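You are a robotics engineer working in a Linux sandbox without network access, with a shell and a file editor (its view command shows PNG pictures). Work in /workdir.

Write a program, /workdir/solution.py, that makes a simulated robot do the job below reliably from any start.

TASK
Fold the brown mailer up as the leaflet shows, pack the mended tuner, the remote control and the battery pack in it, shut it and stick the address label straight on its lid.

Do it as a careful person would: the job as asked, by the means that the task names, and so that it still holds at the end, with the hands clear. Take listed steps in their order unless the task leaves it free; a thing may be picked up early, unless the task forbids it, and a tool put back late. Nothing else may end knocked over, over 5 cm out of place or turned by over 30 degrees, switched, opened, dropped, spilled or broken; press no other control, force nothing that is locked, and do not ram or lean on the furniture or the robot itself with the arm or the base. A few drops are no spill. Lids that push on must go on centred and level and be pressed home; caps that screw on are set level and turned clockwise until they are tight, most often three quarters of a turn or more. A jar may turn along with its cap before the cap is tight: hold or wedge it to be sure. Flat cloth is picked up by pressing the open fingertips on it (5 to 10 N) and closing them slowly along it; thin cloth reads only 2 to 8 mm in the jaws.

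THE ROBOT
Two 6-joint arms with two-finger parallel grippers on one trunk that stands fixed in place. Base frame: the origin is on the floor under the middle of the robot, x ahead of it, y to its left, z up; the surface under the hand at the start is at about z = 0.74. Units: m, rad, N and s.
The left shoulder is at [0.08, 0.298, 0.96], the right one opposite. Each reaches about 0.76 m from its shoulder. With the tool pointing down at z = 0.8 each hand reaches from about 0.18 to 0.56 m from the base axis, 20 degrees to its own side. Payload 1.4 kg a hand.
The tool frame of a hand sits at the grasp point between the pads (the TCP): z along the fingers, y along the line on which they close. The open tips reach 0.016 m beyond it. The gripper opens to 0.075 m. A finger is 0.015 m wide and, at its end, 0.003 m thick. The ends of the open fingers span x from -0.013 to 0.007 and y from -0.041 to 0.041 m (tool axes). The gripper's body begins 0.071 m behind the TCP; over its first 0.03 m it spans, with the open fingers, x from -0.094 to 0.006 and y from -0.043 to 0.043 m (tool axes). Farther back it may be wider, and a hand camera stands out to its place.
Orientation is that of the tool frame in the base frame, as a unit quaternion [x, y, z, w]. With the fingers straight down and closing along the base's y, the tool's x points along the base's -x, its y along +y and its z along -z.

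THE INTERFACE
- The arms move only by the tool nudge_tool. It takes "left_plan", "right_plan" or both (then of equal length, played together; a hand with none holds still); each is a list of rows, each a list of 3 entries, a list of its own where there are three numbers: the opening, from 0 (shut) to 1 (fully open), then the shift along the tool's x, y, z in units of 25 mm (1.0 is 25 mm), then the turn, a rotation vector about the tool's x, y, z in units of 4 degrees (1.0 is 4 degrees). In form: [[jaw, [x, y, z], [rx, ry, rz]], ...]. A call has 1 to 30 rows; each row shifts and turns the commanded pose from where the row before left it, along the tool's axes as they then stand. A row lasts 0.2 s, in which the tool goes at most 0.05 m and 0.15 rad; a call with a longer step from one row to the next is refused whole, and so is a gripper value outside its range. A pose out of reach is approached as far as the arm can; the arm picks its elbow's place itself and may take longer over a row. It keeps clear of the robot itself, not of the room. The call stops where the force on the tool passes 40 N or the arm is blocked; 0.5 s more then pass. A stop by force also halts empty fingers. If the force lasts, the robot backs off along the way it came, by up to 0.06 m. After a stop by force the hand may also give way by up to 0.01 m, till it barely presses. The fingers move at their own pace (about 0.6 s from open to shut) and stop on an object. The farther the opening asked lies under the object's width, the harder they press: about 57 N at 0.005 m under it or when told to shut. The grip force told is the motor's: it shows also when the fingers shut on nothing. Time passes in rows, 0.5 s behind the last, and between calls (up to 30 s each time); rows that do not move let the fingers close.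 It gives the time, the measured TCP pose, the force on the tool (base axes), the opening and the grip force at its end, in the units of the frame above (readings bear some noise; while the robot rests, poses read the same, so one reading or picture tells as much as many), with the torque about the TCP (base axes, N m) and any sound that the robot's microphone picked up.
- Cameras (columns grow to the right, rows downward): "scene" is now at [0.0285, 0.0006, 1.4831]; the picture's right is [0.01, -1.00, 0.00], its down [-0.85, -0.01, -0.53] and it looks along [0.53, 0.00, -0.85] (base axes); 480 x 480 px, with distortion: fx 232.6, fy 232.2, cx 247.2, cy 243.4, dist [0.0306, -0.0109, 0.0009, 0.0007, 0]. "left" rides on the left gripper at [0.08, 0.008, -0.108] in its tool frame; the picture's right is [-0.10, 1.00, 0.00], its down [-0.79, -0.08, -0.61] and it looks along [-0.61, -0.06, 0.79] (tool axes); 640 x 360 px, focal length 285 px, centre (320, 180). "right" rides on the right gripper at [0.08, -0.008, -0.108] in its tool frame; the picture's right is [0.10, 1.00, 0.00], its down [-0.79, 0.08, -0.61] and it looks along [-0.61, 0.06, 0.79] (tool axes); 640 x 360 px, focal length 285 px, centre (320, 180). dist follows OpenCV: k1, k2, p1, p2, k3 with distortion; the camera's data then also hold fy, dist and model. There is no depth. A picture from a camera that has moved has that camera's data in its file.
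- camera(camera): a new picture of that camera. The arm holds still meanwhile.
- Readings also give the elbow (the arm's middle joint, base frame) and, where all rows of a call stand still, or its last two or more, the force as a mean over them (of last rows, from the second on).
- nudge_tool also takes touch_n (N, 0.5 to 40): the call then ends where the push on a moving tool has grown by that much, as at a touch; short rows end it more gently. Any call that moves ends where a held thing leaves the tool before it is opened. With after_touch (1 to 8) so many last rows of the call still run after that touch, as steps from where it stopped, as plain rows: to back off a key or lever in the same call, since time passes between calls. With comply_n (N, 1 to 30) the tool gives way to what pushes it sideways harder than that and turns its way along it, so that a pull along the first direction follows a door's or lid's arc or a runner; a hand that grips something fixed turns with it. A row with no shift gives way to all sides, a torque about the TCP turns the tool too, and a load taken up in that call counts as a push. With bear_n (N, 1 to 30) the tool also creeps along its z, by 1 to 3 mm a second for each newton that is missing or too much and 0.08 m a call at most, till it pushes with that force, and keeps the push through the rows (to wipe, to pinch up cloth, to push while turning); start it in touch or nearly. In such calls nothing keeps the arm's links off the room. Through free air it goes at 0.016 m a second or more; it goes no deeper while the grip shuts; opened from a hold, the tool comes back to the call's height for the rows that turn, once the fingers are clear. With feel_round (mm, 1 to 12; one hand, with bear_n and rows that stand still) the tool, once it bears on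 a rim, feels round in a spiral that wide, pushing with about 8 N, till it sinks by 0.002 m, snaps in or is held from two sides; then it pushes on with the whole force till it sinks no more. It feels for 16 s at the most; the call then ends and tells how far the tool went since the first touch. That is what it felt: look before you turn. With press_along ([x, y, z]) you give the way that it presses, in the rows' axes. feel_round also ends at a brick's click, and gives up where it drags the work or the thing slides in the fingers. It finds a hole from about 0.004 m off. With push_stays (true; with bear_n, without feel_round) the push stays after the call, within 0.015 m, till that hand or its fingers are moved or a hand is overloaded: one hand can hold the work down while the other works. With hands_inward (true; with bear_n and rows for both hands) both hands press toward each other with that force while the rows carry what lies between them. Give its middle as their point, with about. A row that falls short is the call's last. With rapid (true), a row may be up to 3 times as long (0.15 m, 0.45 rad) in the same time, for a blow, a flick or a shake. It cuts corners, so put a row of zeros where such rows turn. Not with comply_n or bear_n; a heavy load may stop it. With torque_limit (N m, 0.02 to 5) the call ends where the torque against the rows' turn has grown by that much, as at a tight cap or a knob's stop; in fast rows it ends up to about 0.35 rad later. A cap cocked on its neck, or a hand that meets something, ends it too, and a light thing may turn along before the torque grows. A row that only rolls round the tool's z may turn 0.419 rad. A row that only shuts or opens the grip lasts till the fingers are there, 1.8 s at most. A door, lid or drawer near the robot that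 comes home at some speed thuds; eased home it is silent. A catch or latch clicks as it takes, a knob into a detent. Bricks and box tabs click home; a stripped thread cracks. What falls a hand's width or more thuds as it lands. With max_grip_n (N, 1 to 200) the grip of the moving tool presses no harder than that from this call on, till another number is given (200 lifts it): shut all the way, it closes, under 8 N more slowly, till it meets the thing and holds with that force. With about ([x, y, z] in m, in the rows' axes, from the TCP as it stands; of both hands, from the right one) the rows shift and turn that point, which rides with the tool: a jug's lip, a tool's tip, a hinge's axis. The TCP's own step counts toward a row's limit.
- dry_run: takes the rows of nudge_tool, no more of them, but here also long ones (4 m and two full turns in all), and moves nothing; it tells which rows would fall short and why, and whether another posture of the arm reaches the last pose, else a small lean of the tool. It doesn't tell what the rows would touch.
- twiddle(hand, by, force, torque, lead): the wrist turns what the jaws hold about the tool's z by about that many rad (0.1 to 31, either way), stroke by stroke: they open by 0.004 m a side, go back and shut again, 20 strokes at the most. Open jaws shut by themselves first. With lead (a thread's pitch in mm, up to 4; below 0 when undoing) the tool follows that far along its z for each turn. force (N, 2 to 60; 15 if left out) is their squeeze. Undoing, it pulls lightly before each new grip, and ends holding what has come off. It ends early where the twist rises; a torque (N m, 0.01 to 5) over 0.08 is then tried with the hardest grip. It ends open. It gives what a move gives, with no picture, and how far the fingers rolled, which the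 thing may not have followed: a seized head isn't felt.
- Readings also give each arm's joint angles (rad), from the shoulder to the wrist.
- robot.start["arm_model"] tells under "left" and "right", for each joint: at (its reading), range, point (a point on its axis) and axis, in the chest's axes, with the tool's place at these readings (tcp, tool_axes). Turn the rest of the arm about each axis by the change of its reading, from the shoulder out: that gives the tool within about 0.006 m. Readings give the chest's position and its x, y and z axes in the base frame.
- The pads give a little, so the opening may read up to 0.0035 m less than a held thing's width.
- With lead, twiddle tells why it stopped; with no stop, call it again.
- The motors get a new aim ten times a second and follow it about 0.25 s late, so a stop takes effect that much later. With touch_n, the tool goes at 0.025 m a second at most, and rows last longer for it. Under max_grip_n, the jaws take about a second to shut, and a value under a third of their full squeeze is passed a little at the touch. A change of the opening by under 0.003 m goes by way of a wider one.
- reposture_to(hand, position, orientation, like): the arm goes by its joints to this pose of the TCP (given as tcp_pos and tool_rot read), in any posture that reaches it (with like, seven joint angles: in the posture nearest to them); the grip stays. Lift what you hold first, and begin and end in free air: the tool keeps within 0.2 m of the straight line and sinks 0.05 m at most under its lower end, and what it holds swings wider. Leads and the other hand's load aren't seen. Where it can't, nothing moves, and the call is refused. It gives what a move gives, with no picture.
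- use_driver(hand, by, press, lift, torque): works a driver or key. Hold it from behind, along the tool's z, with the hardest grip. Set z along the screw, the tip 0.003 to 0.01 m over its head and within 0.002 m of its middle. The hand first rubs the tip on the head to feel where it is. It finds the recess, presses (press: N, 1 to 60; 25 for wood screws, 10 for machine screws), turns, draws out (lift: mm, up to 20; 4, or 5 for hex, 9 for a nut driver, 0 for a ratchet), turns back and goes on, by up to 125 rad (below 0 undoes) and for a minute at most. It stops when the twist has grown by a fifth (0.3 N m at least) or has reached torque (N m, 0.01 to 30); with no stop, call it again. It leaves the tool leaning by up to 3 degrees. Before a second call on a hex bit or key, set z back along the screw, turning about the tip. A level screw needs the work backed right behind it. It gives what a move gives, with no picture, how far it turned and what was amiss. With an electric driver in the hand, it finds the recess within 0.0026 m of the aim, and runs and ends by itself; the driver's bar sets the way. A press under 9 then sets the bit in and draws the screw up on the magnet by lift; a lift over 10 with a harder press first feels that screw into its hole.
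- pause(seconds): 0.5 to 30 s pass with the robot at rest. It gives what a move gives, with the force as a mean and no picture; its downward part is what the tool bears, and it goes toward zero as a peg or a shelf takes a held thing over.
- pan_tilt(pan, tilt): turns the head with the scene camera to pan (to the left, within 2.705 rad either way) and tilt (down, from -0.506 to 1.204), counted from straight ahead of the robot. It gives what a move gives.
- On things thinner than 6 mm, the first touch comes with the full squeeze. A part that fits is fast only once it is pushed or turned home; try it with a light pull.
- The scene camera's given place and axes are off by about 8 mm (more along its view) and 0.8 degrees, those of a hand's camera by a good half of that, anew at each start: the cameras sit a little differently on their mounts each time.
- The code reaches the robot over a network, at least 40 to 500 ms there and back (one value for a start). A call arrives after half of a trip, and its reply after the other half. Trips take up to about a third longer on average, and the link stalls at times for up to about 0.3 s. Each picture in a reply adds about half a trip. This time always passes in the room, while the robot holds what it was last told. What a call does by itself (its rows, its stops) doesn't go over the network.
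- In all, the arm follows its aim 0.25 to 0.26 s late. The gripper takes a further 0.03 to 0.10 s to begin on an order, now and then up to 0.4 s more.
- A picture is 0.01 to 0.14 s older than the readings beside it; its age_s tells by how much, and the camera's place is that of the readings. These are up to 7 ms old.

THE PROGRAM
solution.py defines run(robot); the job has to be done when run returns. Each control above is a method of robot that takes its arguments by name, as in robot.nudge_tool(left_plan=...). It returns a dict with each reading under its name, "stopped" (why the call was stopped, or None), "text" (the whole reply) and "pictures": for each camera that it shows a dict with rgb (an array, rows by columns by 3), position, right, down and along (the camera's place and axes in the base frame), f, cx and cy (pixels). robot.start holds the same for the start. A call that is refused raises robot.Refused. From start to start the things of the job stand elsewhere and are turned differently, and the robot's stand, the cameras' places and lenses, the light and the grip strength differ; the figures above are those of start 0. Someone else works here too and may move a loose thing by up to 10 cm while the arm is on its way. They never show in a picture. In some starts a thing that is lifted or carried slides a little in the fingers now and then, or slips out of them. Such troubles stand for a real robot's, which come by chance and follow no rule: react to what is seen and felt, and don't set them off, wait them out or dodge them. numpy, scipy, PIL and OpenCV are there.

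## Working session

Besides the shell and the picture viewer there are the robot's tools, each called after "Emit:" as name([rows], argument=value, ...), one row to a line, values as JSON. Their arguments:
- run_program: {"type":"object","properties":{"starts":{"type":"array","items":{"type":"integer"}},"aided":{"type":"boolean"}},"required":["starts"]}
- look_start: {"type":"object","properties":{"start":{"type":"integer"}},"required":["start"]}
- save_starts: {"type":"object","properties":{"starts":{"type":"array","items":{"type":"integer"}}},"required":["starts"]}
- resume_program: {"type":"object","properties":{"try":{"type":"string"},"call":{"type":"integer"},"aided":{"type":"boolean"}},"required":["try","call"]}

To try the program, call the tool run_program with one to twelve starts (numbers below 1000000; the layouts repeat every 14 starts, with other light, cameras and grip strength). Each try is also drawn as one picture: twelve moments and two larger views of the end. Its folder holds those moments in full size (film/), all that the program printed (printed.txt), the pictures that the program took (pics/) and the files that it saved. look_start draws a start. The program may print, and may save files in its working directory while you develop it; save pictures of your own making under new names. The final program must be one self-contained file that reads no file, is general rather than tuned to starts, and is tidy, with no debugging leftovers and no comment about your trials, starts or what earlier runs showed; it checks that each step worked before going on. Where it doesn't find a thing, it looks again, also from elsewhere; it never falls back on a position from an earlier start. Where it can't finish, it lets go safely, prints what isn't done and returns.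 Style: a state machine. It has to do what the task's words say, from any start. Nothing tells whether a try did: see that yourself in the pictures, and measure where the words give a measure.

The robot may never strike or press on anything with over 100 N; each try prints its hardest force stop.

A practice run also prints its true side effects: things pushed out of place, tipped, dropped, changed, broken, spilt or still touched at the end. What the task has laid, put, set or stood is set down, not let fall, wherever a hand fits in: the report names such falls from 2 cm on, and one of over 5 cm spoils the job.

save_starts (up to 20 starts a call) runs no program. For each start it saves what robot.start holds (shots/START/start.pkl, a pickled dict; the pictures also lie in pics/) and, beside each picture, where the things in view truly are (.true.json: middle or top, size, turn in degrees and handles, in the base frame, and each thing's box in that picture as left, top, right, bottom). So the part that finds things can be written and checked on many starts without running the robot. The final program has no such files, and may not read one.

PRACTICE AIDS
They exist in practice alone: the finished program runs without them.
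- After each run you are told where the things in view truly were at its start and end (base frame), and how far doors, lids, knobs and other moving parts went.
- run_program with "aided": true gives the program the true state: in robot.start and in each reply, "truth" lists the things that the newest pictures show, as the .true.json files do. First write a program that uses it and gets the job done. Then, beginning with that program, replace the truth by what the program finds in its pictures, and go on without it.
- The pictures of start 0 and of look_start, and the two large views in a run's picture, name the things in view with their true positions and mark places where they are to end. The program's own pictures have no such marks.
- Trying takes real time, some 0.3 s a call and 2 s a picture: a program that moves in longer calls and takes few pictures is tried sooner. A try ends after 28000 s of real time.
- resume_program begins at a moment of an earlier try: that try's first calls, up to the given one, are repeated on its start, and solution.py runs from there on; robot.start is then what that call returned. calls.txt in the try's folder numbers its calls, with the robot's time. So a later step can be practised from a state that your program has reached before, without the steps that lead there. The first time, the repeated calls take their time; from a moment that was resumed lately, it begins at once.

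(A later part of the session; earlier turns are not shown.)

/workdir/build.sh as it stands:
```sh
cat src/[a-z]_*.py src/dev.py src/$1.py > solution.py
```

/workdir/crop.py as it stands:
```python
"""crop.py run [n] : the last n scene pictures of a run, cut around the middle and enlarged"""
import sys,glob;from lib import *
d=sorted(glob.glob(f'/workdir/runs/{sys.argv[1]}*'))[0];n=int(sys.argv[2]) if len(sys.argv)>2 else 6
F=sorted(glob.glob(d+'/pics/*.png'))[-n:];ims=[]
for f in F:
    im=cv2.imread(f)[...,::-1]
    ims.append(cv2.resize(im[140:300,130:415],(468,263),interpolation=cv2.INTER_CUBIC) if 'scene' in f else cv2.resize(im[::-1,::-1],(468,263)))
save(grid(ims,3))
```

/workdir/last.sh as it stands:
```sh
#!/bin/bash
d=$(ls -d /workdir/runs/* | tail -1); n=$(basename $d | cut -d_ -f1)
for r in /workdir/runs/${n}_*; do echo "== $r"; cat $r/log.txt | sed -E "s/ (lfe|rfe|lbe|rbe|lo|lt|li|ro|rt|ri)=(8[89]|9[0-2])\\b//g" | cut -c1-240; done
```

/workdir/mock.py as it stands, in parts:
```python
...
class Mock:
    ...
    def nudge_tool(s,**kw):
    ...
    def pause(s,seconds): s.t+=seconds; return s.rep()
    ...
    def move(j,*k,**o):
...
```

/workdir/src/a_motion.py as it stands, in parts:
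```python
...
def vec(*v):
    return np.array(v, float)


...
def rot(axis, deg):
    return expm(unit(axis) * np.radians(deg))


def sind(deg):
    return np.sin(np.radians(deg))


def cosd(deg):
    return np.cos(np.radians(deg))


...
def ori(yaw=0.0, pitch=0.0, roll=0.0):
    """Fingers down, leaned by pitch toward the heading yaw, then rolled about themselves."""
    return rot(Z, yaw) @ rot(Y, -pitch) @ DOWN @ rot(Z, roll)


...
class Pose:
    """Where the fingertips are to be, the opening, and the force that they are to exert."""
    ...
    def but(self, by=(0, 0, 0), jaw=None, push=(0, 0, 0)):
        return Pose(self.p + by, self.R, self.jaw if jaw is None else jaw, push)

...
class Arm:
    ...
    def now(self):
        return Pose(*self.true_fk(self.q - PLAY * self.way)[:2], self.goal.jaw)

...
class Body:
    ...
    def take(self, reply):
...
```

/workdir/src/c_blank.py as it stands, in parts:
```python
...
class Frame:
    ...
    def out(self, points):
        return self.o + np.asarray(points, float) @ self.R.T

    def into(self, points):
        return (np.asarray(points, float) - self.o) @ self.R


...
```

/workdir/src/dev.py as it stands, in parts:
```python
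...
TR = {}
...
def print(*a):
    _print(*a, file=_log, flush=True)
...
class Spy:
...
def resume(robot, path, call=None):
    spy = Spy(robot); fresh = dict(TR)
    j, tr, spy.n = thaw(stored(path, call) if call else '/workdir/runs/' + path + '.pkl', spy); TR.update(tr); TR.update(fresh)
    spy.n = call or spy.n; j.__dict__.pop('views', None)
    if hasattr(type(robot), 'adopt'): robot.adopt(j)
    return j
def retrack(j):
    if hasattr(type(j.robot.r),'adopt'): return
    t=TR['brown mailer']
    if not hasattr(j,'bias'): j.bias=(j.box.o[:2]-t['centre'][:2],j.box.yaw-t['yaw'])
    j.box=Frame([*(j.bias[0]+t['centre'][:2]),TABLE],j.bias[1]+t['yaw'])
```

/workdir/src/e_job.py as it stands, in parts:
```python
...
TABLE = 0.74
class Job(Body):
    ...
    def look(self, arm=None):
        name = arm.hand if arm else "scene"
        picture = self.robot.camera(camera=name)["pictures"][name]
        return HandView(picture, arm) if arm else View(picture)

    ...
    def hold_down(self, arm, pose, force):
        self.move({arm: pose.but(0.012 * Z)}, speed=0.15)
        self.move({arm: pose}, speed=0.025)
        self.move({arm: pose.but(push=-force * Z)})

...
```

Emit:
resume_program(try="069_start12", call=338, aided=true)

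```text
start 12: the program ran to its end; ended at 734 s after 16 calls; force stops 0; side effects: parcel label is still touched; picture: runs/071_start12/film.png
truly, at the start (base frame, m): brown mailer middle [0.362, -0.005, 0.741], turned -93.0 degrees; mended tuner middle [0.496, 0.295, 0.749], turned -1.0 degrees; brown mailer inside top [0.366, -0.006, 0.743], turned -93.0 degrees; remote control middle [0.332, 0.303, 0.748], turned -89.0 degrees; battery pack middle [0.663, 0.245, 0.748], turned -66.0 degrees; address label middle [0.358, -0.433, 0.815], turned -68.0 degrees; brown mailer left inner wall middle [0.374, 0.213, 0.741], turned to 0.0 degrees (shut 90.0, open 0.0); brown mailer left wall top middle [0.372, 0.174, 0.741], turned to 0.0 degrees (shut 90.0, open 0.0); brown mailer right outer wall middle [0.354, -0.145, 0.741], turned to 0.0 degrees (shut 90.0, open 0.0); brown mailer right front ear middle [0.256, -0.129, 0.741], turned to -0.0 degrees (shut 90.0, open 0.0); brown mailer left outer wall middle [0.37, 0.134, 0.741], turned to 0.0 degrees (shut 90.0, open 0.0); brown mailer right wall top middle [0.352, -0.185, 0.741], turned to 0.0 degrees (shut 90.0, open 0.0); brown mailer front wall middle [0.262, 0.0, 0.741], turned to 0.0 degrees (shut 90.0, open 0.0); brown mailer left front ear middle [0.27, 0.129, 0.741], turned to -0.0 degrees (shut 90.0, open 0.0); brown mailer right inner wall middle [0.35, -0.224, 0.741], turned to 0.0 degrees (shut 90.0, open 0.0); brown mailer right back ear middle [0.454, -0.14, 0.741], turned to 0.0 degrees (shut 90.0, open 0.0)
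truly, at the end (base frame, m): brown mailer middle [0.397, 0.001, 0.741], turned -99.0 degrees; mended tuner middle [0.426, 0.024, 0.752], turned -101.0 degrees; address label middle [0.358, -0.433, 0.828], turned -68.0 degrees; label feeder middle [0.388, -0.421, 0.777], turned -68.0 degrees; green t-shirt middle [0.629, -0.455, 0.762], its own corners (two of the hem, then the upper outer ends) [[0.696, -0.396, 0.746], [0.612, -0.477, 0.742], [0.584, -0.29, 0.741], [0.75, -0.364, 0.741]], the middle of its top edge [0.65, -0.323, 0.748], 22% lying open; folded grey t-shirt middle [0.458, 0.511, 0.769], turned -89.0 degrees; folded grey t-shirt middle [0.475, 0.516, 0.749], turned -91.0 degrees; brown mailer right wall top middle [0.381, -0.098, 0.815], turned to 88.4 degrees (shut 90.0, open 0.0); brown mailer right inner wall middle [0.382, -0.095, 0.779], turned to 91.0 degrees (shut 90.0, open 0.0); brown mailer left front ear middle [0.375, 0.106, 0.779], turned to 89.5 degrees (shut 90.0, open 0.0); brown mailer left wall top middle [0.414, 0.099, 0.815], turned to 82.0 degrees (shut 90.0, open 0.0); brown mailer left outer wall middle [0.414, 0.103, 0.778], turned to 89.7 degrees (shut 90.0, open 0.0); brown mailer left lid wing middle [0.41, 0.092, 0.793], turned to 89.1 degrees (shut 90.0, open 0.0); brown mailer left inner wall middle [0.413, 0.096, 0.779], turned to 97.3 degrees (shut 90.0, open 0.0); white button middle [0.387, 0.739, 0.755], turned -90.0 degrees; black socket collar middle [0.44, 0.755, 0.753], turned -90.0 degrees
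truly, parts that move: brown mailer left inner wall turns from 90 (shut) to 0 (open) degrees: 0 at the start, 0 to 97.3 on the way, 97.3 at the end; brown mailer left wall top turns from 90 (shut) to 0 (open) degrees: 0 at the start, 0 to 82 on the way, 82 at the end; brown mailer right outer wall turns from 90 (shut) to 0 (open) degrees: 0 at the start, 0 to 89.6 on the way, 89.6 at the end; brown mailer right front ear turns from 90 (shut) to 0 (open) degrees: -0 at the start, -0 to 89.7 on the way, 89.7 at the end; brown mailer left outer wall turns from 90 (shut) to 0 (open) degrees: 0 at the start, 0 to 89.7 on the way, 89.7 at the end; brown mailer right wall top turns from 90 (shut) to 0 (open) degrees: 0 at the start, 0 to 88.4 on the way, 88.4 at the end; brown mailer front wall turns from 90 (shut) to 0 (open) degrees: 0 at the start, 0 to 0 on the way, 0 at the end; brown mailer left front ear turns from 90 (shut) to 0 (open) degrees: -0 at the start, -0 to 89.5 on the way, 89.5 at the end
```

```bash
cd /workdir; bash last.sh; python3 crop.py 071 6
```

```text
== /workdir/runs/071_start12
340 up [0.0035 0.001  0.0242] [-1.  1. -2.] 0.0403 [([0.358, -0.433, 0.828], 0), ([0.388, -0.421, 0.777], 0)]
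342 shut [-0.0086  0.0006  0.0176] [ 1. -4. -0.] 0.0002 [([0.358, -0.433, 0.83], 0), ([0.388, -0.421, 0.777], 0)]
345 peel65 [-0.0087  0.0007  0.0185] [  5.   0. -11.] 0.0002 [([0.357, -0.433, 0.83], 0), ([0.388, -0.421, 0.777], 0)]
348 peel90 [-0.0017  0.0017  0.0204] [-2.  1. -9.] 0.0002 [([0.357, -0.433, 0.832], 0), ([0.388, -0.421, 0.777], 0)]
351 peel120 [0.0053 0.0022 0.0202] [-3. -2. -7.] 0.0002 [([0.357, -0.433, 0.831], 0), ([0.388, -0.421, 0.778], 0)]
   !! miss right 0.0072 [-0.3238  0.9074  1.2702  1.4359  1.9253  0.9717]
   !! miss right 0.0072 [-0.3238  0.9074  1.2702  1.4359  1.9253  0.9717]
354 peel150 [0.011  0.0014 0.0167] [-9. -1.  0.] 0.0002 [([0.358, -0.433, 0.828], 0), ([0.388, -0.421, 0.777], 0)]
```

View /workdir/v/a.png

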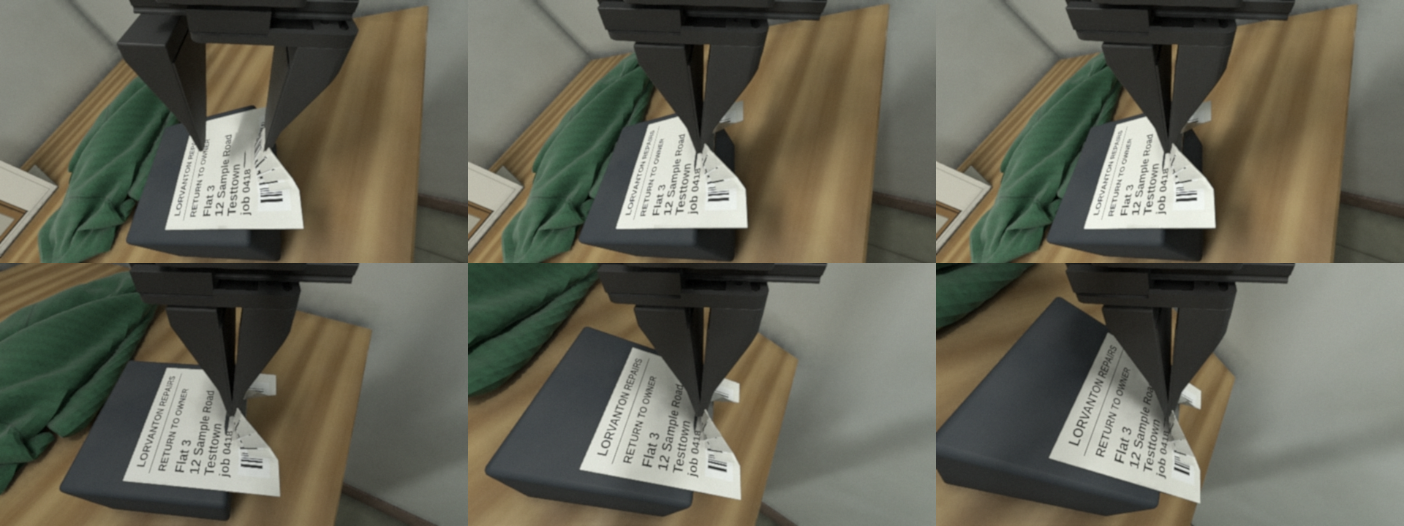

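```bash
cd /workdir; cat > src/exp49.py <<'E'
def run(robot):
    j=resume(robot,'069_start12',336)
    L,R=j.left,j.right;retrack(j)
    F=Frame([0.358,-0.433,0.815],22);F=Frame(F.out([-0.05,0,0])+[*j.bias[0],0],F.yaw)
    def P(x,y,z,be,jaw=0,push=(0,0,0),ga=12): return Pose(F.out([x,y,z]),F.R@rot(Y,be)@ori(ga,90,90),jaw,F.R@vec(*push))
    def see(tag):
        j.look(R);print(j.robot.n,tag,F.into(R.now.p),(F.R.T@R.force).round(),R.width,[(TR[k]['centre'],TR[k]['tilt']) for k in ('address label','label feeder')])
        return abs(np.linalg.norm(vec(*TR['address label']['centre'][:2])-TR['label feeder']['centre'][:2])-0.0323)>0.003 or TR['address label']['tilt']!=TR['label feeder']['tilt']
    for y in (0,-0.037):
        j.move({R:P(-0.02,y,0.005,18,0.025)},speed=0.08);j.move({R:P(0.021,y,0.004,18,0.025)},speed=0.03);see('in')
        j.move({R:P(0.021,y,0.004,18)},rest=4,max_grip_n=200)
        for push in ((-3,0,0.5),(-7,0,1),(-4,0,4)):
            j.move({R:P(0.021,y,0.004,18,0,push)},speed=0.05,rest=3)
            if see(f'pull {push}'): break
        else:
            j.move({R:P(0.026,y,0.018,55,0,(-2,0,8))},speed=0.05,rest=3)
            if not see('up'):
                j.move({R:P(0.021,y,0.005,20)},speed=0.05);j.move({R:P(0.021,y,0.015,20,0.025)},speed=0.03);j.move({R:P(-0.02,y,0.012,20,0.025)},speed=0.03);see('out')
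                continue
        j.move({R:P(0.0,y,0.04,30)},speed=0.03);see('lift');j.move({R:P(0.0,y,0.11,30)},speed=0.03);see('lift');return
E
bash build.sh exp49; python3 mock.py 12
```

```text
time 47 calls 20
339 in [ 0.0199 -0.0003  0.003 <- rbody:-51; room 14 f+ feeder r 1/10; rbody:-37; room -11 f- feeder r 7/8
342 pull (-3, 0, 0.5) [ 0.0199 <- rbody:-5; room 0 f- feeder r 1/5; rbody:-7; room 0 f- feeder r 1/5
344 pull (-7, 0, 1) [0.022  0. <- rbody:-16; room 0 f- feeder r 1/6
346 pull (-4, 0, 4) [0.0217 0. <- rbody:-13; room 0 f- feeder r 1/6
348 up [ 0.0252 -0.0006  0.017 <- rbody:-2; room 2 f- feeder r 1/13
352 out [-0.0189  0.0001  0.01 <- rbody:-7; room 2 f- feeder r 10/10; rbody:-5; room 0 f- feeder r 3/3; rbody:-47; room 0 f- feeder r 1/8
355 in [ 0.0198 -0.0373  0.003 <- rbody:-44; rbody:-23; room -11 f- feeder r 7/8
358 pull (-3, 0, 0.5) [ 0.0198 <- rbody:9; room 1 f- feeder r 1/5; rbody:6; room 1 f- feeder r 1/5
360 pull (-7, 0, 1) [ 0.0221 - <- rbody:-4; room 1 f- feeder r 1/6
362 pull (-4, 0, 4) [ 0.0219 - <- rbody:-2; room 1 f- feeder r 1/6
364 up [ 0.0251 -0.0376  0.017 <- rbody:11; room 2 f- feeder r 1/13
368 out [-0.0188 -0.0369  0.01 <- rbody:6; room 2 f- feeder r 10/10; rbody:8; room 0 f- feeder r 3/3; rbody:-34; room 0 f- feeder r 1/8
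```

Emit:
resume_program(try="069_start12", call=336, aided=true)

```text
start 12: the program ran to its end; ended at 751 s after 32 calls; force stops 0; side effects: none; picture: runs/072_start12/film.png
truly, at the start (base frame, m): brown mailer middle [0.362, -0.005, 0.741], turned -93.0 degrees; mended tuner middle [0.496, 0.295, 0.749], turned -1.0 degrees; brown mailer inside top [0.366, -0.006, 0.743], turned -93.0 degrees; remote control middle [0.332, 0.303, 0.748], turned -89.0 degrees; battery pack middle [0.663, 0.245, 0.748], turned -66.0 degrees; address label middle [0.358, -0.433, 0.815], turned -68.0 degrees; brown mailer left inner wall middle [0.374, 0.213, 0.741], turned to 0.0 degrees (shut 90.0, open 0.0); brown mailer left wall top middle [0.372, 0.174, 0.741], turned to 0.0 degrees (shut 90.0, open 0.0); brown mailer right outer wall middle [0.354, -0.145, 0.741], turned to 0.0 degrees (shut 90.0, open 0.0); brown mailer right front ear middle [0.256, -0.129, 0.741], turned to -0.0 degrees (shut 90.0, open 0.0); brown mailer left outer wall middle [0.37, 0.134, 0.741], turned to 0.0 degrees (shut 90.0, open 0.0); brown mailer right wall top middle [0.352, -0.185, 0.741], turned to 0.0 degrees (shut 90.0, open 0.0); brown mailer front wall middle [0.262, 0.0, 0.741], turned to 0.0 degrees (shut 90.0, open 0.0); brown mailer left front ear middle [0.27, 0.129, 0.741], turned to -0.0 degrees (shut 90.0, open 0.0); brown mailer right inner wall middle [0.35, -0.224, 0.741], turned to 0.0 degrees (shut 90.0, open 0.0); brown mailer right back ear middle [0.454, -0.14, 0.741], turned to 0.0 degrees (shut 90.0, open 0.0)
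truly, at the end (base frame, m): brown mailer middle [0.397, 0.001, 0.741], turned -99.0 degrees; mended tuner middle [0.426, 0.024, 0.752], turned -101.0 degrees; address label middle [0.357, -0.433, 0.815], turned -68.0 degrees; label feeder middle [0.388, -0.421, 0.777], turned -68.0 degrees; folded grey t-shirt middle [0.458, 0.511, 0.769], turned -89.0 degrees; folded grey t-shirt middle [0.475, 0.516, 0.749], turned -91.0 degrees; green t-shirt middle [0.629, -0.455, 0.762], its own corners (two of the hem, then the upper outer ends) [[0.696, -0.396, 0.746], [0.612, -0.477, 0.742], [0.584, -0.29, 0.741], [0.75, -0.364, 0.741]], the middle of its top edge [0.65, -0.323, 0.748], 22% lying open; brown mailer left front ear middle [0.375, 0.106, 0.779], turned to 89.5 degrees (shut 90.0, open 0.0); brown mailer left wall top middle [0.414, 0.099, 0.815], turned to 82.0 degrees (shut 90.0, open 0.0); brown mailer left outer wall middle [0.414, 0.103, 0.778], turned to 89.7 degrees (shut 90.0, open 0.0); brown mailer left lid wing middle [0.41, 0.092, 0.793], turned to 89.1 degrees (shut 90.0, open 0.0); white button middle [0.387, 0.739, 0.755], turned -90.0 degrees; brown mailer left inner wall middle [0.413, 0.096, 0.779], turned to 97.3 degrees (shut 90.0, open 0.0); brown mailer right wall top middle [0.381, -0.098, 0.815], turned to 88.4 degrees (shut 90.0, open 0.0); brown mailer right inner wall middle [0.382, -0.095, 0.779], turned to 91.0 degrees (shut 90.0, open 0.0); black socket collar middle [0.44, 0.755, 0.753], turned -90.0 degrees
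truly, parts that move: brown mailer left inner wall turns from 90 (shut) to 0 (open) degrees: 0 at the start, 0 to 97.3 on the way, 97.3 at the end; brown mailer left wall top turns from 90 (shut) to 0 (open) degrees: 0 at the start, 0 to 82 on the way, 82 at the end; brown mailer right outer wall turns from 90 (shut) to 0 (open) degrees: 0 at the start, 0 to 89.6 on the way, 89.6 at the end; brown mailer right front ear turns from 90 (shut) to 0 (open) degrees: -0 at the start, -0 to 89.7 on the way, 89.7 at the end; brown mailer left outer wall turns from 90 (shut) to 0 (open) degrees: 0 at the start, 0 to 89.7 on the way, 89.7 at the end; brown mailer right wall top turns from 90 (shut) to 0 (open) degrees: 0 at the start, 0 to 88.4 on the way, 88.4 at the end; brown mailer front wall turns from 90 (shut) to 0 (open) degrees: 0 at the start, 0 to 0 on the way, 0 at the end; brown mailer left front ear turns from 90 (shut) to 0 (open) degrees: -0 at the start, -0 to 89.5 on the way, 89.5 at the end
```

```bash
cd /workdir; bash last.sh; python3 crop.py 072 12
```

```text
== /workdir/runs/072_start12
339 in [0.0192 0.0031 0.0014] [-2. -2. -2.] 0.0253 [([0.358, -0.433, 0.815], 0), ([0.388, -0.421, 0.777], 0)]
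342 pull (-3, 0, 0.5) [0.0193 0.0017 0.0068] [0. 6. 7.] 0.0002 [([0.358, -0.433, 0.82], 0), ([0.388, -0.421, 0.777], 0)]
344 pull (-7, 0, 1) [0.0193 0.0012 0.0063] [5. 7. 4.] 0.0002 [([0.358, -0.433, 0.82], 0), ([0.388, -0.421, 0.777], 0)]
346 pull (-4, 0, 4) [0.02   0.0022 0.008 ] [-1.  3. -4.] 0.0002 [([0.358, -0.433, 0.82], 0), ([0.388, -0.421, 0.777], 0)]
348 up [0.0245 0.002  0.0139] [  2.   2. -11.] 0.0002 [([0.358, -0.431, 0.829], 0), ([0.388, -0.421, 0.777], 0)]
352 out [-0.0189 -0.0007  0.0102] [1. 1. 1.] 0.0246 [([0.357, -0.433, 0.815], 0), ([0.388, -0.421, 0.777], 0)]
355 in [ 0.0198 -0.0349  0.0007] [-3. -3. -2.] 0.0246 [([0.357, -0.433, 0.815], 0), ([0.388, -0.421, 0.777], 0)]
358 pull (-3, 0, 0.5) [ 0.0193 -0.0371  0.0073] [0. 6. 6.] 0.0 [([0.357, -0.433, 0.82], 0), ([0.388, -0.421, 0.777], 0)]
360 pull (-7, 0, 1) [ 0.02   -0.0372  0.0073] [4. 5. 3.] 0.0 [([0.357, -0.433, 0.82], 0), ([0.388, -0.421, 0.777], 0)]
362 pull (-4, 0, 4) [ 0.0191 -0.0366  0.008 ] [-2.  1. -5.] 0.0 [([0.357, -0.433, 0.82], 0), ([0.388, -0.421, 0.777], 0)]
364 up [ 0.025  -0.0353  0.0143] [  1.   0. -11.] 0.0 [([0.357, -0.431, 0.829], 0), ([0.388, -0.421, 0.777], 0)]
368 out [-0.0196 -0.0357  0.0101] [2. 3. 2.] 0.0249 [([0.357, -0.433, 0.815], 0), ([0.388, -0.421, 0.777], 0)]
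```

```bash
cd /workdir; cat > src/exp50.py <<'E'
def run(robot):
    j=Job(Spy(robot));L,R=j.left,j.right;j.box=Frame([0.4,0,TABLE],0)
    j.move({R:Pose((0.3,-0.36,0.92),ori(30,10),0.04)},speed=0.2);j.look()
    t=TR['address label'];F=Frame(t['centre'],t['yaw']+90);F=Frame(F.out([-0.0167,0,0]),F.yaw)
    def P(an,be,jaw=0,push=(0,0,0),r=0.018,by=(0,0,0),T=np.eye(3)):
        Rt=F.R@T@rot(Y,be)@ori(0,90,90);f=-np.sign(Rt[:,1]@F.R@vec(sind(be),0,cosd(be)));d=vec(-cosd(an),0,sind(an))
        return Pose(F.out((r+0.014)*d+by)+0.014*Rt[:,2]-f*jaw/2*Rt[:,1],Rt,jaw,F.R@vec(*push))
    def see(tag):
        j.look(R);print(j.robot.n,tag,F.into(R.now.p),(F.R.T@R.force).round(),R.width,[(TR[k]['centre'],TR[k]['tilt']) for k in ('address label','label feeder')])
        return abs(np.linalg.norm(vec(*TR['address label']['centre'][:2])-TR['label feeder']['centre'][:2])-0.0323)>0.005 or abs(TR['address label']['tilt']-TR['label feeder']['tilt'])>3
    j.move({R:P(10,55,0.04,by=(-0.03,0,0.03))},{R:P(10,55,0.04,by=(-0.03,0,0))})
    j.move(*[{R:P(an,55,0.04)} for an in (10,30,45)],speed=0.03)
    j.move({R:P(50,55)},speed=0.02,rest=3);see('shut')
    for tag,keys in (('up',[P(50,55,0,(-4,0,7))]),('side',[P(50,55,0,(0,6,3)),P(50,55,0,(0,-6,3))]),('roll',[P(50,55,0,(0,0,5),T=rot(X,a)) for a in (15,-15)]),('yaw',[P(50,55,0,(0,0,5),T=rot(Z,a)) for a in (12,-12,0)])):
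        j.move(*[{R:k} for k in keys],speed=0.05,rest=3)
        if see(tag): break
    else:
        j.move({R:P(50,55,0,(-2,0,7))});j.take(j.robot.pause(seconds=20))
        if not see('wait'): return
    j.move({R:P(50,55,by=(0,0,0.04))},speed=0.04);see('lift');j.move({R:P(50,55,by=(0,0,0.1))},speed=0.04);see('lift')
E
bash build.sh exp50; python3 mock.py 12 | cut -c1-100
```

```text
Traceback (most recent call last):
  File "/workdir/mock.py", line 95, in <module>
    g['run'](m)
    ~~~~~~~~^^^
  File "/workdir/solution.py", line 857, in run
    j.move({R:P(50,55)},speed=0.02,rest=3);see('shut')
                                           ~~~^^^^^^^^
  File "/workdir/solution.py", line 853, in see
    j.look(R);print(j.robot.n,tag,F.into(R.now.p),(F.R.T@R.force).round(),R.width,[(TR[k]['centre'],TR[k]['tilt']) for k in ('address label','label feeder')])
                                                                                    ~~^^^
KeyError: 'label feeder'
```

Emit:
run_program(starts=[12], aided=true)

```text
start 12: the program ran to its end; ended at 50 s after 17 calls; force stops 0; side effects: parcel label is still touched; picture: runs/073_start12/film.png
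truly, at the start (base frame, m): brown mailer middle [0.362, -0.005, 0.741], turned -93.0 degrees; mended tuner middle [0.496, 0.295, 0.749], turned -1.0 degrees; brown mailer inside top [0.366, -0.006, 0.743], turned -93.0 degrees; remote control middle [0.332, 0.303, 0.748], turned -89.0 degrees; battery pack middle [0.663, 0.245, 0.748], turned -66.0 degrees; address label middle [0.358, -0.433, 0.815], turned -68.0 degrees; brown mailer left inner wall middle [0.374, 0.213, 0.741], turned to 0.0 degrees (shut 90.0, open 0.0); brown mailer left wall top middle [0.372, 0.174, 0.741], turned to 0.0 degrees (shut 90.0, open 0.0); brown mailer right outer wall middle [0.354, -0.145, 0.741], turned to 0.0 degrees (shut 90.0, open 0.0); brown mailer right front ear middle [0.256, -0.129, 0.741], turned to -0.0 degrees (shut 90.0, open 0.0); brown mailer left outer wall middle [0.37, 0.134, 0.741], turned to 0.0 degrees (shut 90.0, open 0.0); brown mailer right wall top middle [0.352, -0.185, 0.741], turned to 0.0 degrees (shut 90.0, open 0.0); brown mailer front wall middle [0.262, 0.0, 0.741], turned to 0.0 degrees (shut 90.0, open 0.0); brown mailer left front ear middle [0.27, 0.129, 0.741], turned to -0.0 degrees (shut 90.0, open 0.0); brown mailer right inner wall middle [0.35, -0.224, 0.741], turned to 0.0 degrees (shut 90.0, open 0.0); brown mailer right back ear middle [0.454, -0.14, 0.741], turned to 0.0 degrees (shut 90.0, open 0.0)
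truly, at the end (base frame, m): brown mailer middle [0.362, -0.005, 0.741], turned -93.0 degrees; mended tuner middle [0.496, 0.295, 0.749], turned -1.0 degrees; brown mailer inside top [0.366, -0.006, 0.743], turned -93.0 degrees; remote control middle [0.332, 0.303, 0.748], turned -89.0 degrees; battery pack middle [0.663, 0.245, 0.748], turned -66.0 degrees; address label middle [0.357, -0.436, 0.829], turned -66.0 degrees; label feeder middle [0.387, -0.423, 0.777], turned -66.0 degrees; brown mailer left inner wall middle [0.374, 0.213, 0.741], turned to 0.0 degrees (shut 90.0, open 0.0); brown mailer left wall top middle [0.372, 0.174, 0.741], turned to 0.0 degrees (shut 90.0, open 0.0); brown mailer left outer wall middle [0.37, 0.134, 0.741], turned to 0.0 degrees (shut 90.0, open 0.0); brown mailer right inner wall middle [0.35, -0.224, 0.741], turned to 0.0 degrees (shut 90.0, open 0.0); brown mailer left front ear middle [0.27, 0.129, 0.741], turned to -0.0 degrees (shut 90.0, open 0.0); brown mailer left back ear middle [0.468, 0.118, 0.741], turned to 0.0 degrees (shut 90.0, open 0.0); brown mailer right wall top middle [0.352, -0.185, 0.741], turned to 0.0 degrees (shut 90.0, open 0.0); green t-shirt middle [0.628, -0.456, 0.763], its own corners (two of the hem, then the upper outer ends) [[0.696, -0.396, 0.746], [0.612, -0.477, 0.742], [0.585, -0.291, 0.741], [0.75, -0.364, 0.742]], the middle of its top edge [0.644, -0.32, 0.748], 21% lying open; brown mailer right outer wall middle [0.354, -0.145, 0.741], turned to 0.0 degrees (shut 90.0, open 0.0)
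truly, parts that move: brown mailer left inner wall turns from 90 (shut) to 0 (open) degrees: 0 at the start, 0 to 0 on the way, 0 at the end; brown mailer left wall top turns from 90 (shut) to 0 (open) degrees: 0 at the start, 0 to 0 on the way, 0 at the end; brown mailer right outer wall turns from 90 (shut) to 0 (open) degrees: 0 at the start, 0 to 0 on the way, 0 at the end; brown mailer right front ear turns from 90 (shut) to 0 (open) degrees: -0 at the start, -0 to -0 on the way, -0 at the end; brown mailer left outer wall turns from 90 (shut) to 0 (open) degrees: 0 at the start, 0 to 0 on the way, 0 at the end; brown mailer right wall top turns from 90 (shut) to 0 (open) degrees: 0 at the start, 0 to 0 on the way, 0 at the end; brown mailer front wall turns from 90 (shut) to 0 (open) degrees: 0 at the start, 0 to 0 on the way, 0 at the end; brown mailer left front ear turns from 90 (shut) to 0 (open) degrees: -0 at the start, -0 to -0 on the way, -0 at the end
```

```bash
cd /workdir; bash last.sh; python3 crop.py 073 6
```

```text
== /workdir/runs/073_start12
6 shut [-0.0083  0.0004  0.0175] [1. 1. 4.] 0.0002 [([0.358, -0.433, 0.829], 0), ([0.388, -0.421, 0.777], 0)]
8 up [-0.0077  0.0003  0.0184] [ 5.  2. -9.] 0.0002 [([0.358, -0.433, 0.829], 0), ([0.388, -0.421, 0.777], 0)]
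10 side [-0.0067 -0.0012  0.0191] [ 3.  7. -6.] 0.0002 [([0.358, -0.433, 0.829], 0), ([0.388, -0.421, 0.777], 0)]
12 roll [-0.0072 -0.0001  0.0185] [ 3. -6. -4.] 0.0002 [([0.357, -0.434, 0.829], 0), ([0.388, -0.421, 0.778], 0)]
14 yaw [-0.0097 -0.0033  0.0189] [-2.  5. -0.] 0.0002 [([0.357, -0.436, 0.829], 0), ([0.387, -0.423, 0.777], 0)]
17 wait [-0.0103 -0.0035  0.0194] [-2.  1. -2.] 0.0002 [([0.357, -0.436, 0.829], 0), ([0.387, -0.423, 0.777], 0)]
```

```bash
cd /workdir
cat > src/exp51.py <<'E'
HALT=False
def run(robot):
    j=Job(Spy(robot));L,R=j.left,j.right;j.box=Frame([0.4,0,TABLE],0)
    j.move({R:Pose((0.3,-0.36,0.92),ori(0,10),0.04)},speed=0.2);j.look()
    t=TR['address label'];TR.setdefault('label feeder',t);F=Frame(t['centre'],t['yaw']+90);F=Frame(F.out([-0.0167,0,0]),F.yaw)
    var={-68:'soft',-92:'corner',-112:'held',-98:'jerk'}[round(t['yaw'])];fl=-1 if var=='held' else 1;y=0.037*(var=='corner');print(var)
    def P(an,be,jaw=0,push=(0,0,0),r=0.018,by=(0,0,0),T=np.eye(3)):
        Rt=F.R@T@rot(Y,be)@ori(0,90,90*fl);f=-np.sign(Rt[:,1]@F.R@vec(sind(be),0,cosd(be)));d=vec(-cosd(an),0,sind(an))
        return Pose(F.out((r+0.014)*d+by+y*Y)+0.014*Rt[:,2]-f*jaw/2*Rt[:,1],Rt,jaw,F.R@vec(*push))
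    def see(tag):
        j.look(R);print(j.robot.n,tag,F.into(R.now.p),(F.R.T@R.force).round(),R.width,[(TR[k]['centre'],TR[k]['tilt']) for k in ('address label','label feeder')])
        return abs(TR['address label']['tilt']-TR['label feeder']['tilt'])>3
    j.move({R:P(10,70,0.04,by=(-0.03,0,0.04))},{R:P(10,70,0.04,by=(-0.03,0,0.002))})
    j.move(*[{R:P(an,70,0.04)} for an in (14,30,45,65)],speed=0.03)
    if var=='soft':
        j.move({R:P(80,75,0.004)},speed=0.02,rest=3);see('near')
        j.move({R:P(80,75,0.004,by=(0,0,0.003))},speed=0.02);see('near')
        j.move({R:P(80,75,0,by=(0,0,0.004))},{R:P(80,75,0,by=(0,0,0.016))},speed=0.005,max_grip_n=4);see('shut')
        j.move({R:P(80,75,0,by=(0,0,0.03))},speed=0.01);see('up');return
    j.move({R:P(70,70)},speed=0.02,rest=3);see('shut')
    if var=='held':
        h=Pose(F.out([0.088,0.02,0.005]),ori(-60,60));j.move({L:h.but((0,0.15,0.06))},{L:h.but(0.04*Z)});j.hold_down(L,h,20)
        for n in (14,20,26,32):
            j.move({R:P(75,75,0,(-0.5*n,0,0.85*n))},rest=3)
            if see(n): break
    if var=='corner':
        for z in (0.015,0.03,0.045,0.06):
            j.move({R:P(90,80,by=(0.3*z,-0.3*z,z))},speed=0.04)
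            if see(z): break
    if var=='jerk':
        j.take(j.robot.nudge_tool(right_plan=[[0,[0,0,-2.6],[0,0,0]],[0,[0,0,0],[0,0,0]]],rapid=True));see('jerk')
E
bash build.sh exp51; python3 mock.py 9 | cut -c1-140
```

```text
time 35 calls 13
6 shut [-0.0059 -0.0009  0.016 <- room 8 f- feeder r 16/16; room -2 f+ feeder r 7/13
13 14 [-0.0049  0.0009  0.0178 <- arms:-55 hand-arm:-23; arms:-67 hand-arm:-24; hands 1 motor knob 27/28; arms:-56 hand-arm:-25; hands 0 kno
15 20 [-0.0052  0.0005  0.0171 <- arms:-54 hand-arm:-24; hands 1 cam f- 1/6
17 26 [-0.0038 -0.0009  0.0172 <- arms:-41 hand-arm:-18; hands 1 cam f- 1/6
19 32 [-0.0038 -0.0009  0.0172 <- arms:-37 hand-arm:-14; hands 1 cam f- 1/6
```

Emit:
run_program(starts=[12,0,9,2], aided=true)

```text
start 12: the program ran to its end; ended at 19 s after 12 calls; force stops 0; side effects: parcel label is still touched; picture: runs/074_start12/film.png
truly, at the start (base frame, m): brown mailer middle [0.362, -0.005, 0.741], turned -93.0 degrees; mended tuner middle [0.496, 0.295, 0.749], turned -1.0 degrees; brown mailer inside top [0.366, -0.006, 0.743], turned -93.0 degrees; remote control middle [0.332, 0.303, 0.748], turned -89.0 degrees; battery pack middle [0.663, 0.245, 0.748], turned -66.0 degrees; address label middle [0.358, -0.433, 0.815], turned -68.0 degrees; brown mailer left inner wall middle [0.374, 0.213, 0.741], turned to 0.0 degrees (shut 90.0, open 0.0); brown mailer left wall top middle [0.372, 0.174, 0.741], turned to 0.0 degrees (shut 90.0, open 0.0); brown mailer right outer wall middle [0.354, -0.145, 0.741], turned to 0.0 degrees (shut 90.0, open 0.0); brown mailer right front ear middle [0.256, -0.129, 0.741], turned to -0.0 degrees (shut 90.0, open 0.0); brown mailer left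 outer wall middle [0.37, 0.134, 0.741], turned to 0.0 degrees (shut 90.0, open 0.0); brown mailer right wall top middle [0.352, -0.185, 0.741], turned to 0.0 degrees (shut 90.0, open 0.0); brown mailer front wall middle [0.262, 0.0, 0.741], turned to 0.0 degrees (shut 90.0, open 0.0); brown mailer left front ear middle [0.27, 0.129, 0.741], turned to -0.0 degrees (shut 90.0, open 0.0); brown mailer right inner wall middle [0.35, -0.224, 0.741], turned to 0.0 degrees (shut 90.0, open 0.0); brown mailer right back ear middle [0.454, -0.14, 0.741], turned to 0.0 degrees (shut 90.0, open 0.0)
truly, at the end (base frame, m): brown mailer middle [0.362, -0.005, 0.741], turned -93.0 degrees; mended tuner middle [0.496, 0.295, 0.749], turned -1.0 degrees; brown mailer inside top [0.366, -0.006, 0.743], turned -93.0 degrees; remote control middle [0.332, 0.303, 0.748], turned -89.0 degrees; battery pack middle [0.663, 0.245, 0.748], turned -66.0 degrees; address label middle [0.361, -0.433, 0.836], turned -67.0 degrees; label feeder middle [0.39, -0.421, 0.781], turned -67.0 degrees; brown mailer left inner wall middle [0.374, 0.213, 0.741], turned to 0.0 degrees (shut 90.0, open 0.0); brown mailer left wall top middle [0.372, 0.174, 0.741], turned to 0.0 degrees (shut 90.0, open 0.0); brown mailer left outer wall middle [0.37, 0.134, 0.741], turned to 0.0 degrees (shut 90.0, open 0.0); brown mailer right inner wall middle [0.35, -0.224, 0.741], turned to 0.0 degrees (shut 90.0, open 0.0); brown mailer left front ear middle [0.27, 0.129, 0.741], turned to -0.0 degrees (shut 90.0, open 0.0); brown mailer left back ear middle [0.468, 0.118, 0.741], turned to 0.0 degrees (shut 90.0, open 0.0); brown mailer right wall top middle [0.352, -0.185, 0.741], turned to 0.0 degrees (shut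 90.0, open 0.0); green t-shirt middle [0.628, -0.456, 0.763], its own corners (two of the hem, then the upper outer ends) [[0.696, -0.396, 0.746], [0.612, -0.477, 0.742], [0.585, -0.291, 0.741], [0.75, -0.364, 0.742]], the middle of its top edge [0.644, -0.32, 0.748], 21% lying open; brown mailer right outer wall middle [0.354, -0.145, 0.741], turned to 0.0 degrees (shut 90.0, open 0.0)
truly, parts that move: brown mailer left inner wall turns from 90 (shut) to 0 (open) degrees: 0 at the start, 0 to 0 on the way, 0 at the end; brown mailer left wall top turns from 90 (shut) to 0 (open) degrees: 0 at the start, 0 to 0 on the way, 0 at the end; brown mailer right outer wall turns from 90 (shut) to 0 (open) degrees: 0 at the start, 0 to 0 on the way, 0 at the end; brown mailer right front ear turns from 90 (shut) to 0 (open) degrees: -0 at the start, -0 to -0 on the way, -0 at the end; brown mailer left outer wall turns from 90 (shut) to 0 (open) degrees: 0 at the start, 0 to 0 on the way, 0 at the end; brown mailer right wall top turns from 90 (shut) to 0 (open) degrees: 0 at the start, 0 to 0 on the way, 0 at the end; brown mailer front wall turns from 90 (shut) to 0 (open) degrees: 0 at the start, 0 to 0 on the way, 0 at the end; brown mailer left front ear turns from 90 (shut) to 0 (open) degrees: -0 at the start, -0 to -0 on the way, -0 at the end

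start 0: the program ran to its end; ended at 18 s after 12 calls; force stops 0; side effects: parcel label is still touched; picture: runs/074_start0/film.png
truly, at the start (base frame, m): brown mailer middle [0.385, 0.107, 0.741], turned -63.0 degrees; mended tuner middle [0.776, 0.331, 0.749], turned -32.0 degrees; brown mailer inside top [0.389, 0.109, 0.743], turned -63.0 degrees; remote control middle [0.377, 0.381, 0.748], turned -113.0 degrees; battery pack middle [0.595, 0.393, 0.748], turned 91.0 degrees; address label middle [0.394, -0.341, 0.815], turned -92.0 degrees; brown mailer left wall top middle [0.304, 0.268, 0.741], turned to 0.0 degrees (shut 90.0, open 0.0); brown mailer left inner wall middle [0.286, 0.303, 0.741], turned to 0.0 degrees (shut 90.0, open 0.0); brown mailer left outer wall middle [0.322, 0.232, 0.741], turned to 0.0 degrees (shut 90.0, open 0.0); brown mailer front wall middle [0.296, 0.062, 0.741], turned to 0.0 degrees (shut 90.0, open 0.0); brown mailer left front ear middle [0.239, 0.177, 0.741], turned to -0.0 degrees (shut 90.0, open 0.0); brown mailer right front ear middle [0.355, -0.052, 0.741], turned to -0.0 degrees (shut 90.0, open 0.0); brown mailer left back ear middle [0.416, 0.267, 0.741], turned to 0.0 degrees (shut 90.0, open 0.0); brown mailer right outer wall middle [0.449, -0.018, 0.741], turned to -0.0 degrees (shut 90.0, open 0.0); brown mailer right wall top middle [0.467, -0.053, 0.741], turned to 0.0 degrees (shut 90.0, open 0.0); brown mailer back wall middle [0.475, 0.153, 0.741], turned to -0.0 degrees (shut 90.0, open 0.0)
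truly, at the end (base frame, m): brown mailer middle [0.385, 0.107, 0.741], turned -63.0 degrees; mended tuner middle [0.776, 0.331, 0.749], turned -32.0 degrees; brown mailer inside top [0.389, 0.109, 0.743], turned -63.0 degrees; remote control middle [0.377, 0.381, 0.748], turned -113.0 degrees; battery pack middle [0.595, 0.393, 0.748], turned 91.0 degrees; address label middle [0.412, -0.354, 0.854], turned -91.0 degrees; label feeder middle [0.425, -0.344, 0.777], turned -90.0 degrees; brown mailer left wall top middle [0.304, 0.268, 0.741], turned to 0.0 degrees (shut 90.0, open 0.0); brown mailer left inner wall middle [0.286, 0.303, 0.741], turned to 0.0 degrees (shut 90.0, open 0.0); brown mailer left outer wall middle [0.322, 0.232, 0.741], turned to 0.0 degrees (shut 90.0, open 0.0); brown mailer left front ear middle [0.239, 0.177, 0.741], turned to -0.0 degrees (shut 90.0, open 0.0); brown mailer left back ear middle [0.416, 0.267, 0.741], turned to 0.0 degrees (shut 90.0, open 0.0); green t-shirt middle [0.628, -0.356, 0.763], its own corners (two of the hem, then the upper outer ends) [[0.696, -0.296, 0.746], [0.612, -0.377, 0.742], [0.585, -0.191, 0.741], [0.75, -0.264, 0.742]], the middle of its top edge [0.644, -0.22, 0.748], 21% lying open; brown mailer right inner wall middle [0.484, -0.088, 0.741], turned to 0.0 degrees (shut 90.0, open 0.0); brown mailer front wall middle [0.296, 0.062, 0.741], turned to 0.0 degrees (shut 90.0, open 0.0); brown mailer back wall middle [0.475, 0.153, 0.741], turned to -0.0 degrees (shut 90.0, open 0.0)
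truly, parts that move: brown mailer left wall top turns from 90 (shut) to 0 (open) degrees: 0 at the start, 0 to 0 on the way, 0 at the end; brown mailer left inner wall turns from 90 (shut) to 0 (open) degrees: 0 at the start, 0 to 0 on the way, 0 at the end; brown mailer left outer wall turns from 90 (shut) to 0 (open) degrees: 0 at the start, 0 to 0 on the way, 0 at the end; brown mailer front wall turns from 90 (shut) to 0 (open) degrees: 0 at the start, 0 to 0 on the way, 0 at the end; brown mailer left front ear turns from 90 (shut) to 0 (open) degrees: -0 at the start, -0 to -0 on the way, -0 at the end; brown mailer right front ear turns from 90 (shut) to 0 (open) degrees: -0 at the start, -0 to -0 on the way, -0 at the end; brown mailer left back ear turns from 90 (shut) to 0 (open) degrees: 0 at the start, 0 to 0 on the way, 0 at the end; brown mailer right outer wall turns from 90 (shut) to 0 (open) degrees: -0 at the start, -0 to -0 on the way, -0 at the end

start 9: the program ran to its end; ended at 28 s after 28 calls; force stops 0; side effects: parcel label is still touched; picture: runs/074_start9/film.png
truly, at the start (base frame, m): brown mailer middle [0.355, 0.123, 0.741], turned -97.0 degrees; mended tuner middle [0.639, 0.32, 0.749], turned -2.0 degrees; brown mailer inside top [0.359, 0.123, 0.743], turned -97.0 degrees; remote control middle [0.324, 0.42, 0.748], turned -74.0 degrees; battery pack middle [0.601, 0.416, 0.748], turned -97.0 degrees; address label middle [0.317, -0.223, 0.815], turned -112.0 degrees; brown mailer right front ear middle [0.24, 0.008, 0.741], turned to -0.0 degrees (shut 90.0, open 0.0); brown mailer right outer wall middle [0.337, -0.016, 0.741], turned to 0.0 degrees (shut 90.0, open 0.0); brown mailer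 left inner wall middle [0.383, 0.341, 0.741], turned to 0.0 degrees (shut 90.0, open 0.0); brown mailer right wall top middle [0.332, -0.055, 0.741], turned to 0.0 degrees (shut 90.0, open 0.0); brown mailer left wall top middle [0.378, 0.302, 0.741], turned to 0.0 degrees (shut 90.0, open 0.0); brown mailer right inner wall middle [0.327, -0.094, 0.741], turned to 0.0 degrees (shut 90.0, open 0.0); brown mailer left front ear middle [0.273, 0.264, 0.741], turned to -0.0 degrees (shut 90.0, open 0.0); brown mailer left outer wall middle [0.373, 0.262, 0.741], turned to -0.0 degrees (shut 90.0, open 0.0); brown mailer front wall middle [0.255, 0.136, 0.741], turned to 0.0 degrees (shut 90.0, open 0.0); brown mailer right back ear middle [0.437, -0.017, 0.741], turned to 0.0 degrees (shut 90.0, open 0.0)
truly, at the end (base frame, m): brown mailer middle [0.355, 0.123, 0.741], turned -97.0 degrees; mended tuner middle [0.639, 0.32, 0.749], turned -2.0 degrees; brown mailer inside top [0.359, 0.123, 0.743], turned -97.0 degrees; remote control middle [0.324, 0.42, 0.748], turned -74.0 degrees; battery pack middle [0.601, 0.416, 0.748], turned -97.0 degrees; address label middle [0.317, -0.223, 0.831], turned -112.0 degrees; label feeder middle [0.347, -0.236, 0.777], turned -112.0 degrees; brown mailer right inner wall middle [0.327, -0.094, 0.741], turned to 0.0 degrees (shut 90.0, open 0.0); brown mailer right wall top middle [0.332, -0.055, 0.741], turned to 0.0 degrees (shut 90.0, open 0.0); brown mailer right outer wall middle [0.337, -0.016, 0.741], turned to 0.0 degrees (shut 90.0, open 0.0); brown mailer right back ear middle [0.437, -0.017, 0.741], turned to 0.0 degrees (shut 90.0, open 0.0); brown mailer right lid wing middle [0.538, -0.021, 0.741], turned to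 0.0 degrees (shut 90.0, open 0.0); brown mailer right front ear middle [0.24, 0.008, 0.741], turned to -0.0 degrees (shut 90.0, open 0.0); brown mailer back wall middle [0.455, 0.11, 0.741], turned to -0.0 degrees (shut 90.0, open 0.0); green t-shirt middle [0.628, -0.306, 0.763], its own corners (two of the hem, then the upper outer ends) [[0.696, -0.247, 0.746], [0.612, -0.327, 0.742], [0.585, -0.141, 0.741], [0.75, -0.214, 0.742]], the middle of its top edge [0.644, -0.171, 0.748], 21% lying open; brown mailer lid middle [0.553, 0.098, 0.741], turned to -0.0 degrees (shut 90.0, open 0.0)
truly, parts that move: brown mailer right front ear turns from 90 (shut) to 0 (open) degrees: -0 at the start, -0 to -0 on the way, -0 at the end; brown mailer right outer wall turns from 90 (shut) to 0 (open) degrees: 0 at the start, 0 to 0 on the way, 0 at the end; brown mailer left inner wall turns from 90 (shut) to 0 (open) degrees: 0 at the start, 0 to 0 on the way, 0 at the end; brown mailer right wall top turns from 90 (shut) to 0 (open) degrees: 0 at the start, 0 to 0 on the way, 0 at the end; brown mailer left wall top turns from 90 (shut) to 0 (open) degrees: 0 at the start, 0 to 0 on the way, 0 at the end; brown mailer right inner wall turns from 90 (shut) to 0 (open) degrees: 0 at the start, 0 to 0 on the way, 0 at the end; brown mailer left front ear turns from 90 (shut) to 0 (open) degrees: -0 at the start, -0 to -0 on the way, -0 at the end; brown mailer left outer wall turns from 90 (shut) to 0 (open) degrees: -0 at the start, -0 to -0 on the way, -0 at the end

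start 2: the program ran to its end; ended at 15 s after 8 calls; force stops 0; side effects: parcel label is still touched; picture: runs/074_start2/film.png
truly, at the start (base frame, m): brown mailer middle [0.424, -0.03, 0.741], turned -92.0 degrees; mended tuner middle [0.594, 0.285, 0.749], turned -173.0 degrees; brown mailer inside top [0.428, -0.03, 0.743], turned -92.0 degrees; remote control middle [0.351, 0.251, 0.748], turned -22.0 degrees; battery pack middle [0.74, 0.183, 0.748], turned 116.0 degrees; address label middle [0.368, -0.364, 0.815], turned -98.0 degrees; brown mailer front wall middle [0.324, -0.027, 0.741], turned to 0.0 degrees (shut 90.0, open 0.0); brown mailer right front ear middle [0.321, -0.155, 0.741], turned to -0.0 degrees (shut 90.0, open 0.0); brown mailer left inner wall middle [0.431, 0.189, 0.741], turned to 0.0 degrees (shut 90.0, open 0.0); brown mailer left front ear middle [0.329, 0.102, 0.741], turned to -0.0 degrees (shut 90.0, open 0.0); brown mailer left wall top middle [0.43, 0.15, 0.741], turned to 0.0 degrees (shut 90.0, open 0.0); brown mailer left outer wall middle [0.429, 0.11, 0.741], turned to 0.0 degrees (shut 90.0, open 0.0); brown mailer right outer wall middle [0.42, -0.17, 0.741], turned to -0.0 degrees (shut 90.0, open 0.0); brown mailer right wall top middle [0.419, -0.209, 0.741], turned to 0.0 degrees (shut 90.0, open 0.0); brown mailer right inner wall middle [0.418, -0.249, 0.741], turned to 0.0 degrees (shut 90.0, open 0.0); brown mailer back wall middle [0.525, -0.033, 0.741], turned to 0.0 degrees (shut 90.0, open 0.0)
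truly, at the end (base frame, m): brown mailer middle [0.424, -0.03, 0.741], turned -92.0 degrees; mended tuner middle [0.594, 0.285, 0.749], turned -173.0 degrees; brown mailer inside top [0.428, -0.03, 0.743], turned -92.0 degrees; remote control middle [0.351, 0.251, 0.748], turned -22.0 degrees; battery pack middle [0.74, 0.183, 0.748], turned 116.0 degrees; address label middle [0.317, -0.359, 0.85], turned -98.0 degrees; label feeder middle [0.338, -0.362, 0.793], turned -98.0 degrees; brown mailer right inner wall middle [0.418, -0.249, 0.741], turned to 0.0 degrees (shut 90.0, open 0.0); brown mailer right wall top middle [0.419, -0.209, 0.741], turned to 0.0 degrees (shut 90.0, open 0.0); brown mailer left inner wall middle [0.431, 0.189, 0.741], turned to 0.0 degrees (shut 90.0, open 0.0); brown mailer right front ear middle [0.321, -0.155, 0.741], turned to -0.0 degrees (shut 90.0, open 0.0); brown mailer left front ear middle [0.329, 0.102, 0.741], turned to -0.0 degrees (shut 90.0, open 0.0); brown mailer left wall top middle [0.43, 0.15, 0.741], turned to 0.0 degrees (shut 90.0, open 0.0); brown mailer left outer wall middle [0.429, 0.11, 0.741], turned to 0.0 degrees (shut 90.0, open 0.0); brown mailer right outer wall middle [0.42, -0.17, 0.741], turned to -0.0 degrees (shut 90.0, open 0.0); brown mailer left back ear middle [0.527, 0.096, 0.741], turned to 0.0 degrees (shut 90.0, open 0.0)
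truly, parts that move: brown mailer front wall turns from 90 (shut) to 0 (open) degrees: 0 at the start, 0 to 0 on the way, 0 at the end; brown mailer right front ear turns from 90 (shut) to 0 (open) degrees: -0 at the start, -0 to -0 on the way, -0 at the end; brown mailer left inner wall turns from 90 (shut) to 0 (open) degrees: 0 at the start, 0 to 0 on the way, 0 at the end; brown mailer left front ear turns from 90 (shut) to 0 (open) degrees: -0 at the start, -0 to -0 on the way, -0 at the end; brown mailer left wall top turns from 90 (shut) to 0 (open) degrees: 0 at the start, 0 to 0 on the way, 0 at the end; brown mailer left outer wall turns from 90 (shut) to 0 (open) degrees: 0 at the start, 0 to 0 on the way, 0 at the end; brown mailer right outer wall turns from 90 (shut) to 0 (open) degrees: -0 at the start, -0 to -0 on the way, -0 at the end; brown mailer right wall top turns from 90 (shut) to 0 (open) degrees: 0 at the start, 0 to 0 on the way, 0 at the end
```

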